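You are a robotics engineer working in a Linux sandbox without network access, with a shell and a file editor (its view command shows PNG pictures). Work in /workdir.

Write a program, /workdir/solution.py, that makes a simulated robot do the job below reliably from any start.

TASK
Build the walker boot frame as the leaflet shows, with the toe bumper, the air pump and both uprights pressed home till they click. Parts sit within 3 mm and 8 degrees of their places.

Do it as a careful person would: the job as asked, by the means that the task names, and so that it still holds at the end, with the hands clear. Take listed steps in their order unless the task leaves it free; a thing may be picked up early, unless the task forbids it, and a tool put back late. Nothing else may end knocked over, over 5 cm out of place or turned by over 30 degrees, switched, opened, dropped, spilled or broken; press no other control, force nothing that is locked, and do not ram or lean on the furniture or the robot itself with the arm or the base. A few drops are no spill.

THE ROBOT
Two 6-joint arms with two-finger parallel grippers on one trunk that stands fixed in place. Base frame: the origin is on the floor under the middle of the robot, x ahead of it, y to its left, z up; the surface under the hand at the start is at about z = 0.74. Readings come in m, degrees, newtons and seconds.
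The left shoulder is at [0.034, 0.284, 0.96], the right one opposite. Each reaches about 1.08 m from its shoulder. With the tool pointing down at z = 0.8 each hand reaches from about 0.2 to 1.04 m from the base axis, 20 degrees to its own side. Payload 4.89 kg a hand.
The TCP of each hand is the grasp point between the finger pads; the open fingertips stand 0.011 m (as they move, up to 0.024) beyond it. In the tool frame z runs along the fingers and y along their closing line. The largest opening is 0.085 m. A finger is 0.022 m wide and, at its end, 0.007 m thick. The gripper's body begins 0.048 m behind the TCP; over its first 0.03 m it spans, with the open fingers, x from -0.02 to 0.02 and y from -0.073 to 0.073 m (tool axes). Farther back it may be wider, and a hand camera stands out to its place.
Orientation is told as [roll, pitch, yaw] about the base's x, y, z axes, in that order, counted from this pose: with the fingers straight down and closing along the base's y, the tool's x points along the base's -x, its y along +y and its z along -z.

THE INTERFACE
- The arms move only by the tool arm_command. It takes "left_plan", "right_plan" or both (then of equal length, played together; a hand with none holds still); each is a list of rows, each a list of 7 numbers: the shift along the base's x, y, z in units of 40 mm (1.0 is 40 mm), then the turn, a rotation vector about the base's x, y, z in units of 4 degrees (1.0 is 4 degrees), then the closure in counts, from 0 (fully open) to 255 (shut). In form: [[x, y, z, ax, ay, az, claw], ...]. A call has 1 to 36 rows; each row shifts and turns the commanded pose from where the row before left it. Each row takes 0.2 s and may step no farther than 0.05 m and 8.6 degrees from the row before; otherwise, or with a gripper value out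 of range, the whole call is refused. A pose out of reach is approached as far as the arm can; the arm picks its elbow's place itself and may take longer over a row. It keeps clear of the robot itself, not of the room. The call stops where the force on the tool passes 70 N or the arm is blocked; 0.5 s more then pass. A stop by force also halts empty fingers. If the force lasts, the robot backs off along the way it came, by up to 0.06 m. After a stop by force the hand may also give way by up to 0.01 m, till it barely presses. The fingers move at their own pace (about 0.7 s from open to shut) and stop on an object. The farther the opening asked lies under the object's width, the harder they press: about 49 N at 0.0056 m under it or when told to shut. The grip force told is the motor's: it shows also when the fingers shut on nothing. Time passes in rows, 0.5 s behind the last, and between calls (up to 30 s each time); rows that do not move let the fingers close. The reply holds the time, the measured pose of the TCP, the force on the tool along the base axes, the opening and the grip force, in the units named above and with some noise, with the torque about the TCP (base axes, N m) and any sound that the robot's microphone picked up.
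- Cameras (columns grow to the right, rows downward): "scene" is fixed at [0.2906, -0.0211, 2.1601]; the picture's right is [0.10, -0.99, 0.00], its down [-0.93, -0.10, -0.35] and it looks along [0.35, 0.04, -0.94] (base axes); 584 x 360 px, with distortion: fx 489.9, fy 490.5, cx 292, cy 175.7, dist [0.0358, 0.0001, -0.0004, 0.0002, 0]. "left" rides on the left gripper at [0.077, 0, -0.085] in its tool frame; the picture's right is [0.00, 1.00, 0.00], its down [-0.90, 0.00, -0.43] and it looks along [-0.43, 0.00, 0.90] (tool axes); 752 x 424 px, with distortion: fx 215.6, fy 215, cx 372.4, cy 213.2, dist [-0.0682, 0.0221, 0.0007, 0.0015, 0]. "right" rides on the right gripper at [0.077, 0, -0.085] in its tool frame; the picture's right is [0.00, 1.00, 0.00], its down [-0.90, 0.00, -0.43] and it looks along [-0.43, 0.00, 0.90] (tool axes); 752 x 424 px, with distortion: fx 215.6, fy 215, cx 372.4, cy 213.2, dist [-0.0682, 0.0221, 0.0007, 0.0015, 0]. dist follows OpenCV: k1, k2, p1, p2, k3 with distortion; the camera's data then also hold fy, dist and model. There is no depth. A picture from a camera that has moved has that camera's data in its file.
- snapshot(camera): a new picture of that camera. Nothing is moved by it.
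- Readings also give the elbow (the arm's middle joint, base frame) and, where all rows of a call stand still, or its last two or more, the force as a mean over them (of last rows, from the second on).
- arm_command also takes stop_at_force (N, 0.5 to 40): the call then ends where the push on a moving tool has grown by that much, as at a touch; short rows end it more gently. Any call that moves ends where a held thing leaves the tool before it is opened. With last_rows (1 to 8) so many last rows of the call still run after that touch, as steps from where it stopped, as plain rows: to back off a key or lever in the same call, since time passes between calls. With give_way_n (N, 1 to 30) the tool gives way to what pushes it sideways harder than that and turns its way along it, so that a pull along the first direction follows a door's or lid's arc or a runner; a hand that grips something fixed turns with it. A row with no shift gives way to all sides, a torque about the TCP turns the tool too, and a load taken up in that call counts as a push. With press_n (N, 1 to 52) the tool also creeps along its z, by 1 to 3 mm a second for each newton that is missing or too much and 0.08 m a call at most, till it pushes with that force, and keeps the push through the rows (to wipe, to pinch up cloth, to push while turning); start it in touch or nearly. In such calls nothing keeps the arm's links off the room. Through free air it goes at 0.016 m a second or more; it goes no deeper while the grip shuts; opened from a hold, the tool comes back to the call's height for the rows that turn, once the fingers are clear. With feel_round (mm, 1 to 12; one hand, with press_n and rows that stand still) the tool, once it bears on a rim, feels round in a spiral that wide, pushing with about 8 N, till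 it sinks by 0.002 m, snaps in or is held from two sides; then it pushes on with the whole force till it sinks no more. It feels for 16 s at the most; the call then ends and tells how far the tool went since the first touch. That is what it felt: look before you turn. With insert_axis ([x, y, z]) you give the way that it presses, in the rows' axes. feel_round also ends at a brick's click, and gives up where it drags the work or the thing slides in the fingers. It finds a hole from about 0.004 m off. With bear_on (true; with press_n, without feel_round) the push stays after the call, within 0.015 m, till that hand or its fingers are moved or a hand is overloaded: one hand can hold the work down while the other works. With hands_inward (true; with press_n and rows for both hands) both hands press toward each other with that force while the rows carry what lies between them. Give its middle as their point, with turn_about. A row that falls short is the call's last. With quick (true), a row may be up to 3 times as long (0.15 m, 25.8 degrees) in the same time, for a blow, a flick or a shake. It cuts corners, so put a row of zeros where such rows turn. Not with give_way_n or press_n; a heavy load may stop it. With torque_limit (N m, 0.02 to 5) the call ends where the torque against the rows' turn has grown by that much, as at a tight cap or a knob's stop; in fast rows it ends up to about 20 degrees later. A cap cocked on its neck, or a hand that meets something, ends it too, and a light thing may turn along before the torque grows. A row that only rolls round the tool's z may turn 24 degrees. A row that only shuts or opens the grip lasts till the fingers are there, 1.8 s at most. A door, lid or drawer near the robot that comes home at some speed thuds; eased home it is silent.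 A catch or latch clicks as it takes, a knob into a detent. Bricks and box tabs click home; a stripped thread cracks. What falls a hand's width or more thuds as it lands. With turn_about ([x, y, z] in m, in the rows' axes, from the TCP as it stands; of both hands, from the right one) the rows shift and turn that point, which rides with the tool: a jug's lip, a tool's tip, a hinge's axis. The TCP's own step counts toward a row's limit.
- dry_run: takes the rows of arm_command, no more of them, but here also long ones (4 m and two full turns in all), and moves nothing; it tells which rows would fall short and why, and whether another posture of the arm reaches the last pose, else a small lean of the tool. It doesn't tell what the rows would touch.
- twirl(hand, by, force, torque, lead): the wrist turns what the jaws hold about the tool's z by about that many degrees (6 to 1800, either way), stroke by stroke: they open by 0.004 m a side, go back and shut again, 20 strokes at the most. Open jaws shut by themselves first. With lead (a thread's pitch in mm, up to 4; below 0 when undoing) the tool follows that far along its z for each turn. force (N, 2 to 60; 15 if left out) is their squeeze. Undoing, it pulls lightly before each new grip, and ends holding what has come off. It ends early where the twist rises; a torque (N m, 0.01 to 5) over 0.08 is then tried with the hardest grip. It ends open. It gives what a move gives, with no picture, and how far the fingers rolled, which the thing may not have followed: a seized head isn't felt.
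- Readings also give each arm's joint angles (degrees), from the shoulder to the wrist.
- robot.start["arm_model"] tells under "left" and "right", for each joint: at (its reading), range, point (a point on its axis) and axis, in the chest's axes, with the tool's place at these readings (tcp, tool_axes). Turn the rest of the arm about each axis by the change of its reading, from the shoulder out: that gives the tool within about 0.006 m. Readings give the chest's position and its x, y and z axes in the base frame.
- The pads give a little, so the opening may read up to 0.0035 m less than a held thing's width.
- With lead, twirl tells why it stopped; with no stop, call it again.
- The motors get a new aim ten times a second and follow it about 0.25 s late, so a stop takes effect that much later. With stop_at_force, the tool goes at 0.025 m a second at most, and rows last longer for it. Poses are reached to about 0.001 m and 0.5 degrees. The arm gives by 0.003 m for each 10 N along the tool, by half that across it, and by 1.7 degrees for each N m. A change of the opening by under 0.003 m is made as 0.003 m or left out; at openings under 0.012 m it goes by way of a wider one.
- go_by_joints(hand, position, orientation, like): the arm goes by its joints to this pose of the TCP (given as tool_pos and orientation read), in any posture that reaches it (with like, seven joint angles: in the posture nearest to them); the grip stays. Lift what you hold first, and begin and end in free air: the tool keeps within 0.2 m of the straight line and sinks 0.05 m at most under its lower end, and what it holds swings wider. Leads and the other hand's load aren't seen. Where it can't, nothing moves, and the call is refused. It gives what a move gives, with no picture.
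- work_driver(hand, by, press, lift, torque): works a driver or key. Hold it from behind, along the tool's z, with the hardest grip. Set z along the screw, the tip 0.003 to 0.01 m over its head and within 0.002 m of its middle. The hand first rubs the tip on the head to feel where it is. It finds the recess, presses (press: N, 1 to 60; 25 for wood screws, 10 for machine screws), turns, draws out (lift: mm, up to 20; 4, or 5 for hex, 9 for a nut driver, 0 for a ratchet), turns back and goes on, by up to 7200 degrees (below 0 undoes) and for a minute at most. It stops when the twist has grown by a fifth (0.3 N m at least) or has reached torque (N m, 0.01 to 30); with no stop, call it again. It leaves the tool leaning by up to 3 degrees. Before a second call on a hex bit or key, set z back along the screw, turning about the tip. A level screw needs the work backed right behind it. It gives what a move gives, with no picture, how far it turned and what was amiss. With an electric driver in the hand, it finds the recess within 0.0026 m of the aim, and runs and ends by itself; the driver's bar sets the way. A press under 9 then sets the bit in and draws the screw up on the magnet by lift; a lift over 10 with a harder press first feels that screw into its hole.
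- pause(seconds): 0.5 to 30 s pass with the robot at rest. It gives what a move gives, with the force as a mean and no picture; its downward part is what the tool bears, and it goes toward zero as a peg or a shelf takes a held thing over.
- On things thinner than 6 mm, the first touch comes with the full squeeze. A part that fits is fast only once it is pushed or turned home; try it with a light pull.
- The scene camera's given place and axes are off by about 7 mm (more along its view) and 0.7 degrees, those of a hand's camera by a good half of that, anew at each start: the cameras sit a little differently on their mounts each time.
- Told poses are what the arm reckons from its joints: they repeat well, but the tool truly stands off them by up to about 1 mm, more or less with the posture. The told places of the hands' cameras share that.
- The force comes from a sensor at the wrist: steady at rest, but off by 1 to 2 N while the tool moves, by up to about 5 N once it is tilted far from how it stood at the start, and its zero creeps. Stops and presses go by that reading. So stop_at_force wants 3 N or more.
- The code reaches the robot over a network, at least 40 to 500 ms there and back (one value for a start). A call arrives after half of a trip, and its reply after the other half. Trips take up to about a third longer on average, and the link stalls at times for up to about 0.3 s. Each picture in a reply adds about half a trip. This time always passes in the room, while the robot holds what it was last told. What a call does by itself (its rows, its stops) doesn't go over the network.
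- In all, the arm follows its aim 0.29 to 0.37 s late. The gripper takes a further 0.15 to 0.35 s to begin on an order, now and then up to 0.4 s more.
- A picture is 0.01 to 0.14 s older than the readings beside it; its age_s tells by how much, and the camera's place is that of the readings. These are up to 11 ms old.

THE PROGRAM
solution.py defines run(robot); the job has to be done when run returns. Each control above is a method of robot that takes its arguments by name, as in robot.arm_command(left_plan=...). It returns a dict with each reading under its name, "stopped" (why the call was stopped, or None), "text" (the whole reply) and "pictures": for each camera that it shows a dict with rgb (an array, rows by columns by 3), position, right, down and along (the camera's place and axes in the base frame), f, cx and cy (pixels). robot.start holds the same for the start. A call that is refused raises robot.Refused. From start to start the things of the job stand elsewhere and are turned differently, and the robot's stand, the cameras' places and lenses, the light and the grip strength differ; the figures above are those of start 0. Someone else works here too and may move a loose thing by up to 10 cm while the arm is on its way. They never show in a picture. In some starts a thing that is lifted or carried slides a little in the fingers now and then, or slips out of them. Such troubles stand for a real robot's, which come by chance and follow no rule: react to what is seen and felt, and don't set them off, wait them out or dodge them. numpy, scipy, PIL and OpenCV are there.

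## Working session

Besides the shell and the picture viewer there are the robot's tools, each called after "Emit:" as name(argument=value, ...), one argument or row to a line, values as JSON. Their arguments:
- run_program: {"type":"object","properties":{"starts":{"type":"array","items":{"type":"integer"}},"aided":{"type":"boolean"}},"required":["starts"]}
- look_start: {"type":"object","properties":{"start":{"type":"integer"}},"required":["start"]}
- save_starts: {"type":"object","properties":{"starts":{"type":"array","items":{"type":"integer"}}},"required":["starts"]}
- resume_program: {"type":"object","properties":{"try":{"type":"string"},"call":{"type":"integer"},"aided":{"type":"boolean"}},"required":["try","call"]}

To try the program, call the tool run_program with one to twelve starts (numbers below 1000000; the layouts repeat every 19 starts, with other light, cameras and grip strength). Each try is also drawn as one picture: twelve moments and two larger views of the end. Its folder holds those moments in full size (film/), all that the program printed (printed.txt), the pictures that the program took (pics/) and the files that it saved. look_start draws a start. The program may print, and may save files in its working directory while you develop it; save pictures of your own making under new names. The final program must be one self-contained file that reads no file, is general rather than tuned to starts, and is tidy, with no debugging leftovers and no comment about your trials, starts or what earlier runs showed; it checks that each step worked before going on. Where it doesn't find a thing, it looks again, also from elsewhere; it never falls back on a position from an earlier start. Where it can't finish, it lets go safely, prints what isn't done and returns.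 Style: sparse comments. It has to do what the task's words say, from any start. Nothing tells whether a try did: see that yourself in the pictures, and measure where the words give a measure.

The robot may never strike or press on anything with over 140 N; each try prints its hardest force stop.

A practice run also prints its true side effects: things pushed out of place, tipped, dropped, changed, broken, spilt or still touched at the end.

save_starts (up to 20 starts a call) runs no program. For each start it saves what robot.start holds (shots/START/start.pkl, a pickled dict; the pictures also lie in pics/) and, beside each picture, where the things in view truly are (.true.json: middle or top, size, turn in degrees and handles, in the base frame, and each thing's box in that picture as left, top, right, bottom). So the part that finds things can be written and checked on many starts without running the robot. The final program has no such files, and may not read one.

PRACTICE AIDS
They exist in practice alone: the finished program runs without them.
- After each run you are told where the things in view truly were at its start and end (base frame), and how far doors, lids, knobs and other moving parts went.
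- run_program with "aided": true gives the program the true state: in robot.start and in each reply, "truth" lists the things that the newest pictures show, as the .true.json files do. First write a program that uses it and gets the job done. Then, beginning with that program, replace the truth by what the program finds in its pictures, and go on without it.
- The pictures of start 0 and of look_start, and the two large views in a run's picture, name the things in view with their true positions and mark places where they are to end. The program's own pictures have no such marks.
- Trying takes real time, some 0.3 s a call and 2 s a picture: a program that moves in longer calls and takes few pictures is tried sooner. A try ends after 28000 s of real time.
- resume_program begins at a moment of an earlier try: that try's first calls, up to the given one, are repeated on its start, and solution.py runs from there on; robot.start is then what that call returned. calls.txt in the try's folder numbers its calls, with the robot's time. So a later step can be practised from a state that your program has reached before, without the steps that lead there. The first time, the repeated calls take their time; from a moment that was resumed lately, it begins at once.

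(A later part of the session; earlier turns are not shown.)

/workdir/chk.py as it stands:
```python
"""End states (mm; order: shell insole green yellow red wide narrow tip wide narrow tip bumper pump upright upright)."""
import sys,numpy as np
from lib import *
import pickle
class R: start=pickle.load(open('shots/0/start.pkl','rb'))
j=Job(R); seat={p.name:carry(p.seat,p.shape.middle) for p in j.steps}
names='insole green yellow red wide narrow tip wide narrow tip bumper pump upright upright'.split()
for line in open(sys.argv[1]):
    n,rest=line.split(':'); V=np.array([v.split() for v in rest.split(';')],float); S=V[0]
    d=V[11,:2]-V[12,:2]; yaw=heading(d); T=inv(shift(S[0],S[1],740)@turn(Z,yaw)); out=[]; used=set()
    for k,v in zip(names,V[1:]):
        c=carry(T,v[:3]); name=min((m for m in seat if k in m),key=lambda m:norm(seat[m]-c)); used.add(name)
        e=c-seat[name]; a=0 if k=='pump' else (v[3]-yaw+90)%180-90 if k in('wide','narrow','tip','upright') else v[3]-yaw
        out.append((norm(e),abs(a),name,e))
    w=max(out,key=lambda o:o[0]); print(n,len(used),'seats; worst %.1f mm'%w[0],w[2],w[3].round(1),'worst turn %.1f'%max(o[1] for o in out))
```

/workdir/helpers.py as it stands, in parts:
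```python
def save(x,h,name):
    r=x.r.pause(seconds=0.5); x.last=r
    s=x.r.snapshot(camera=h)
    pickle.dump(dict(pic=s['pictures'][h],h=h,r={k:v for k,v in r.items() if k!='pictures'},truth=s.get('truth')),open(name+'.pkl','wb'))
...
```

View /workdir/runs/055_start1082/film.png

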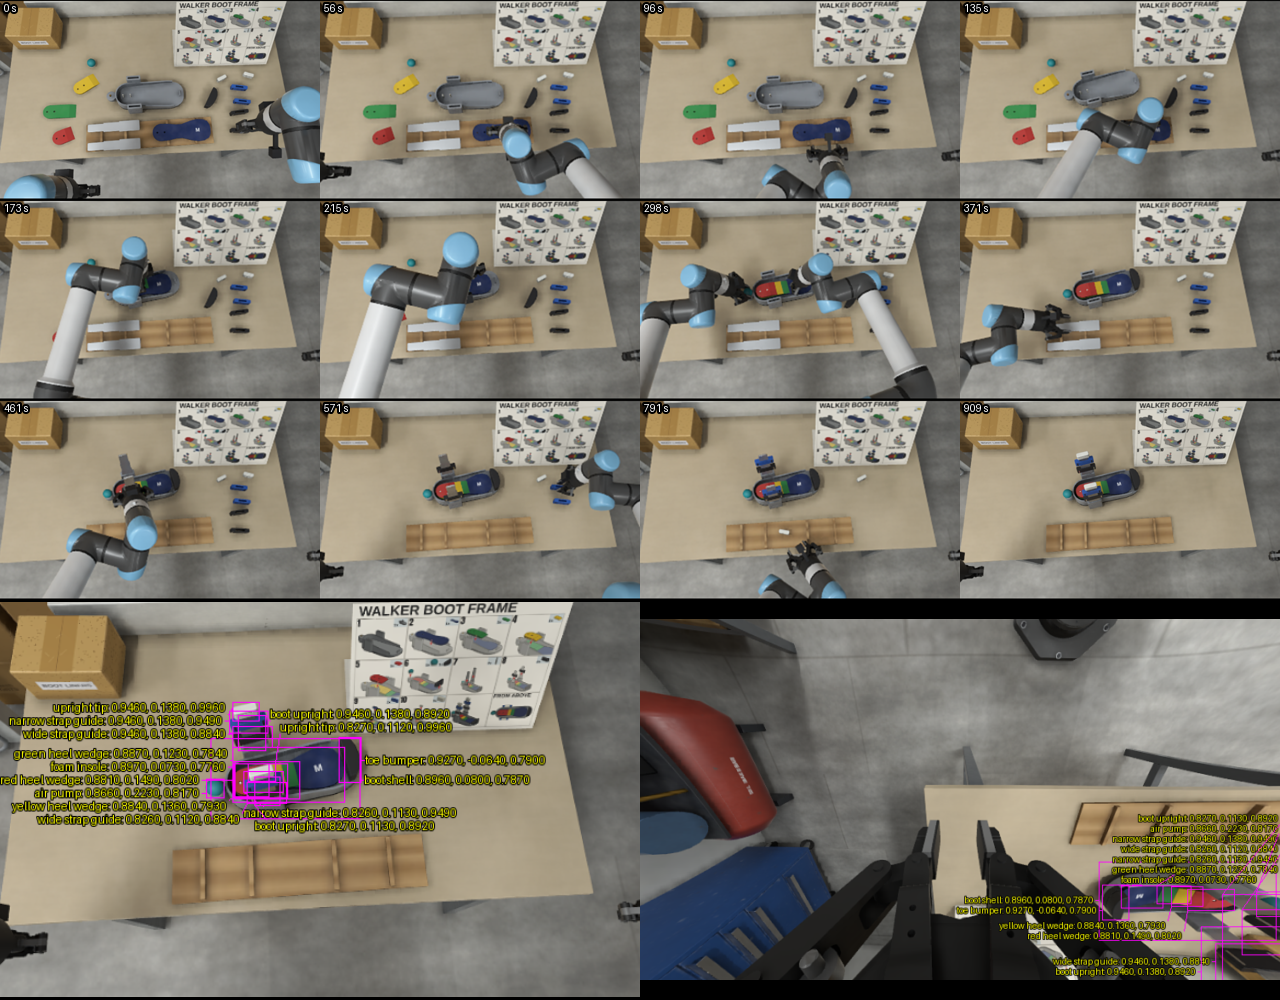

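```bash
cd /workdir && cat > e055.txt <<'EOF'
1076: 896 83 787 -77;897 77 776 -77;886 125 784 -78;883 138 793 -78;880 151 802 -78;827 115 884 -77;945 142 949 102;827 114 996 103;946 142 884 -77;826 115 949 103;945 142 996 103;929 -61 790 -78;864 226 817 0;826 115 893 -77;945 142 892 -77
1077: 895 81 787 -78;896 75 776 -78;885 124 784 -78;883 137 793 -78;880 150 802 -78;826 114 884 -78;826 114 949 103;826 113 996 -78;945 140 884 -77;945 140 949 102;945 139 996 102;926 -63 790 -77;864 224 817 0;826 114 892 -78;945 140 893 -78
1078: 895 81 787 -78;896 74 776 -78;886 124 784 -78;883 137 793 -78;881 150 802 -78;826 113 884 -78;944 140 949 102;945 139 996 102;945 140 884 -78;826 114 949 102;826 113 996 102;926 -63 790 -78;864 224 817 0;826 114 893 -78;945 139 893 -78
1079: 894 79 787 -78;895 72 776 -78;885 122 784 -78;883 135 793 -78;880 148 802 -78;944 136 884 -78;825 112 949 102;826 111 996 -78;825 111 884 -78;944 136 949 -78;945 136 996 102;924 -66 790 -78;864 222 817 0;825 112 893 -78;944 137 893 -78
1080: 904 81 787 -79;905 74 776 -79;895 124 784 -79;893 137 793 -79;890 149 802 -79;955 139 884 -78;836 114 949 -79;836 114 996 -78;835 115 884 -78;955 139 949 102;955 138 996 101;934 -64 790 -79;875 224 817 0;835 114 893 -78;955 139 893 -78
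1081: 895 80 787 -78;897 74 776 -78;886 123 784 -78;883 137 793 -79;881 150 802 -79;945 138 884 -78;946 138 949 102;826 112 996 -78;826 113 884 -77;826 113 949 102;945 138 996 102;926 -64 790 -78;865 223 817 0;945 138 892 -78;826 113 892 -78
1082: 896 80 787 -78;897 73 776 -78;887 123 784 -78;884 136 793 -78;881 149 802 -78;946 138 884 -78;826 113 949 102;827 112 996 102;826 112 884 -78;946 138 949 102;946 138 996 -78;927 -64 790 -79;866 223 817 0;827 113 892 -78;946 138 892 -78
1083: 896 81 787 -77;897 74 776 -78;886 123 784 -78;883 136 793 -78;881 149 802 -78;826 113 884 -77;945 139 949 -77;826 112 996 -77;945 139 884 -77;825 112 949 -77;945 139 996 -77;928 -63 790 -77;864 224 817 0;826 113 893 -77;945 139 893 -77
1084: 895 79 787 -78;896 72 776 -78;885 121 784 -78;883 134 793 -78;880 147 802 -78;825 111 884 -78;944 137 949 102;826 111 996 103;945 137 884 102;825 111 949 102;944 137 996 103;926 -65 790 -77;863 222 817 0;944 137 893 -78;825 111 892 -78
1085: 895 80 787 -78;896 74 776 -78;886 122 784 -78;883 136 793 -78;880 148 802 -79;945 138 884 -78;945 138 949 102;945 138 996 102;826 113 884 -77;826 113 949 102;826 112 996 102;926 -64 790 -78;864 223 817 0;826 113 893 -78;945 138 893 -77
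EOF
OMP_NUM_THREADS=1 python chk.py e055.txt; cp solution.py solution_055.py
grep -c click runs/055_*/printed.txt | tr '\n' ' '; echo
grep -nE 'open\(|pickle|truth|import |/workdir|aided|time\.sleep' solution.py; grep -nE '#' solution.py | head -40; grep -niE 'trial|start [0-9]|run [0-9]|debug|TODO' solution.py; python -m pyflakes solution.py 2>&1 | head
python - <<'EOF'
from PIL import Image
import glob
ims=[Image.open(sorted(glob.glob(d+'/film/*.png'))[-1]).convert('RGB') for d in sorted(glob.glob('/workdir/runs/055_*'))]
w,h=ims[0].size; W=Image.new('RGB',(480*4,300*3))
for i,m in enumerate(ims): W.paste(m.resize((480,300)),(480*(i%4),300*(i//4)))
W.save('/workdir/v/ends055.png')
EOF
```

```text
1076 14 seats; worst 1.7 mm near tip [ 1.5  0.6 -0.5] worst turn 0.8
1077 14 seats; worst 1.3 mm near tip [ 1.2  0.3 -0.5] worst turn 0.8
1078 14 seats; worst 1.3 mm near wide guide [ 1.2  0.3 -0.5] worst turn 0.2
1079 14 seats; worst 2.1 mm near tip [ 1.8  1.  -0.5] worst turn 0.2
1080 14 seats; worst 1.5 mm far tip [ 1.4  0.4 -0.5] worst turn 0.6
1081 14 seats; worst 1.5 mm near tip [ 1.4  0.2 -0.5] worst turn 1.0
1082 14 seats; worst 1.5 mm near wide guide [ 1.1 -0.8 -0.5] worst turn 1.0
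1083 14 seats; worst 2.1 mm near narrow guide [ 1.3 -1.6 -0.5] worst turn 0.6
1084 14 seats; worst 1.4 mm yellow wedge [ 1.3  0.1 -0.5] worst turn 0.6
1085 14 seats; worst 1.3 mm green wedge [ 1.2  0.1 -0.5] worst turn 1.2
runs/055_start1076/printed.txt:0 runs/055_start1077/printed.txt:0 runs/055_start1078/printed.txt:0 runs/055_start1079/printed.txt:0 runs/055_start1080/printed.txt:0 runs/055_start1081/printed.txt:0 runs/055_start1082/printed.txt:0 runs/055_start1083/printed.txt:0 runs/055_start1084/printed.txt:0 runs/055_start1085/printed.txt:0 
2:import functools
3:import itertools
5:import cv2
6:import numpy as np
7:from scipy.spatial.transform import Rotation
19:# ---------------------------------------------------------------- geometry
117:# ---------------------------------------------------------------- the parts
302:# ---------------------------------------------------------------- seeing
307:# Against the table's colour: log red/green, log blue/green, tolerance, least and most log brightness.
643:# ---------------------------------------------------------------- the arms
900:# ---------------------------------------------------------------- how each part is handled
1071:# ---------------------------------------------------------------- keeping track of the things
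1348:# ---------------------------------------------------------------- taking, carrying and putting down
1566:# ---------------------------------------------------------------- the work
1575:        actual, todo = self.shell.pose, [part for part in self.steps if not part.placed]
1578:            for part in todo:
1589:            for part in todo:
python3.13: No module named pyflakes
```

View /workdir/v/ends055.png

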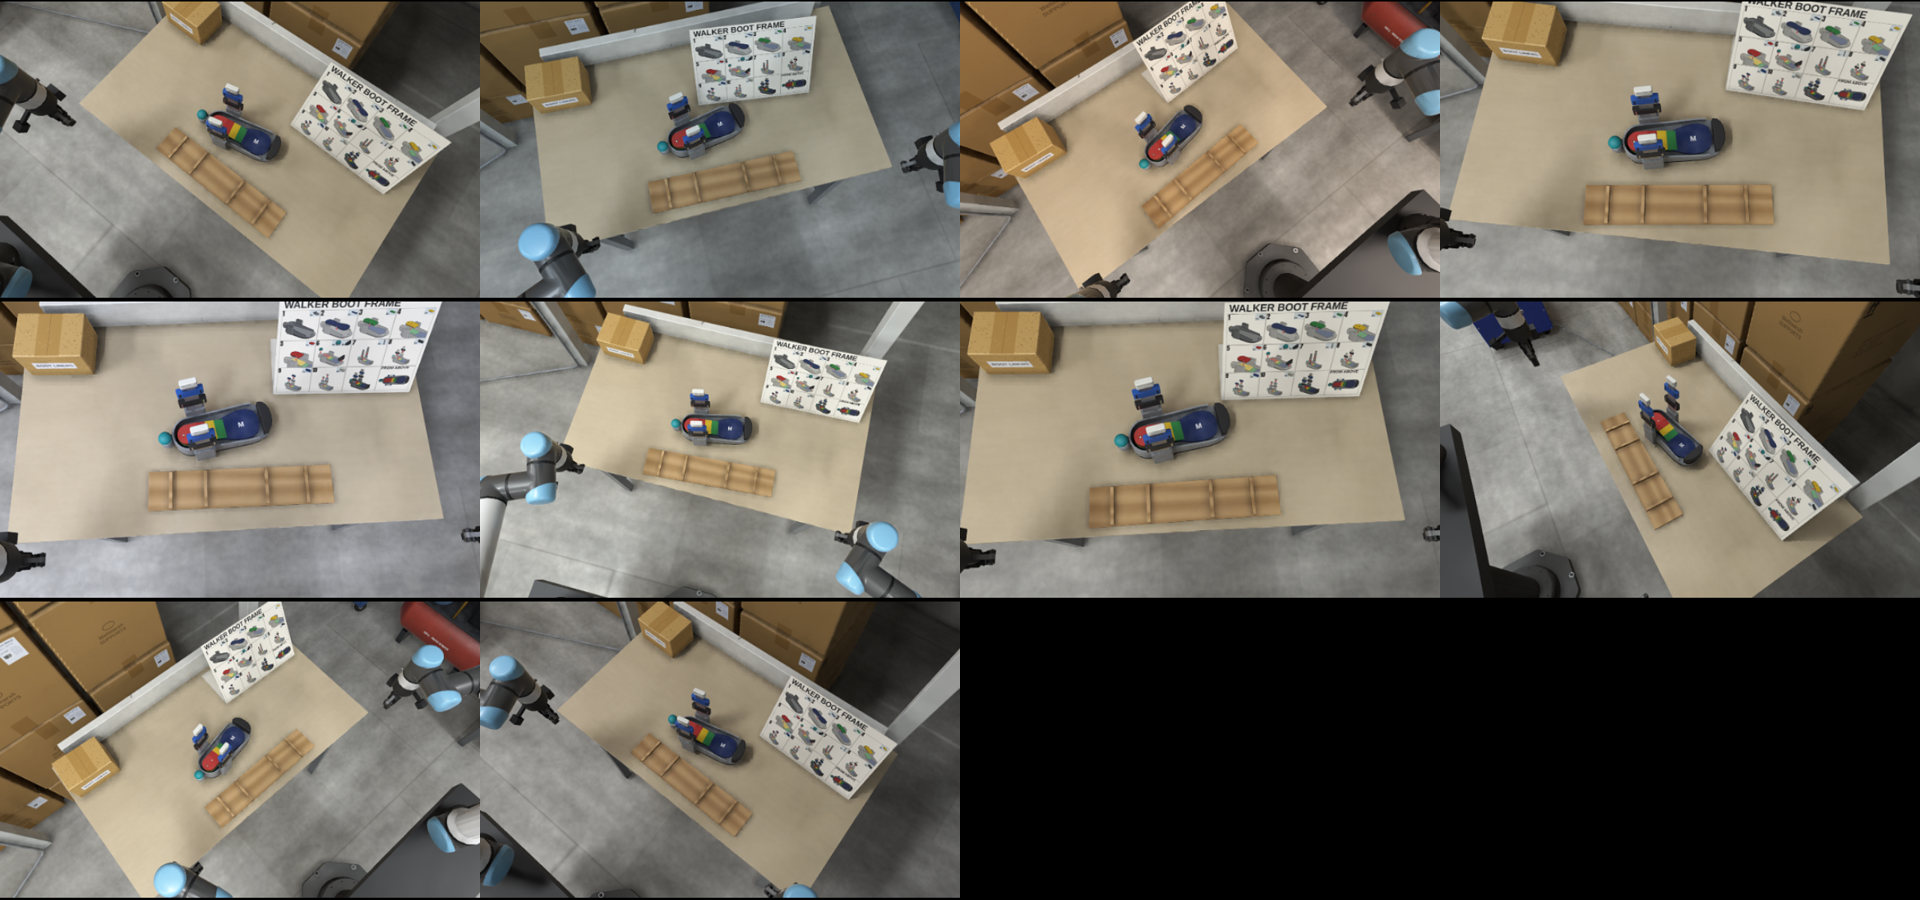

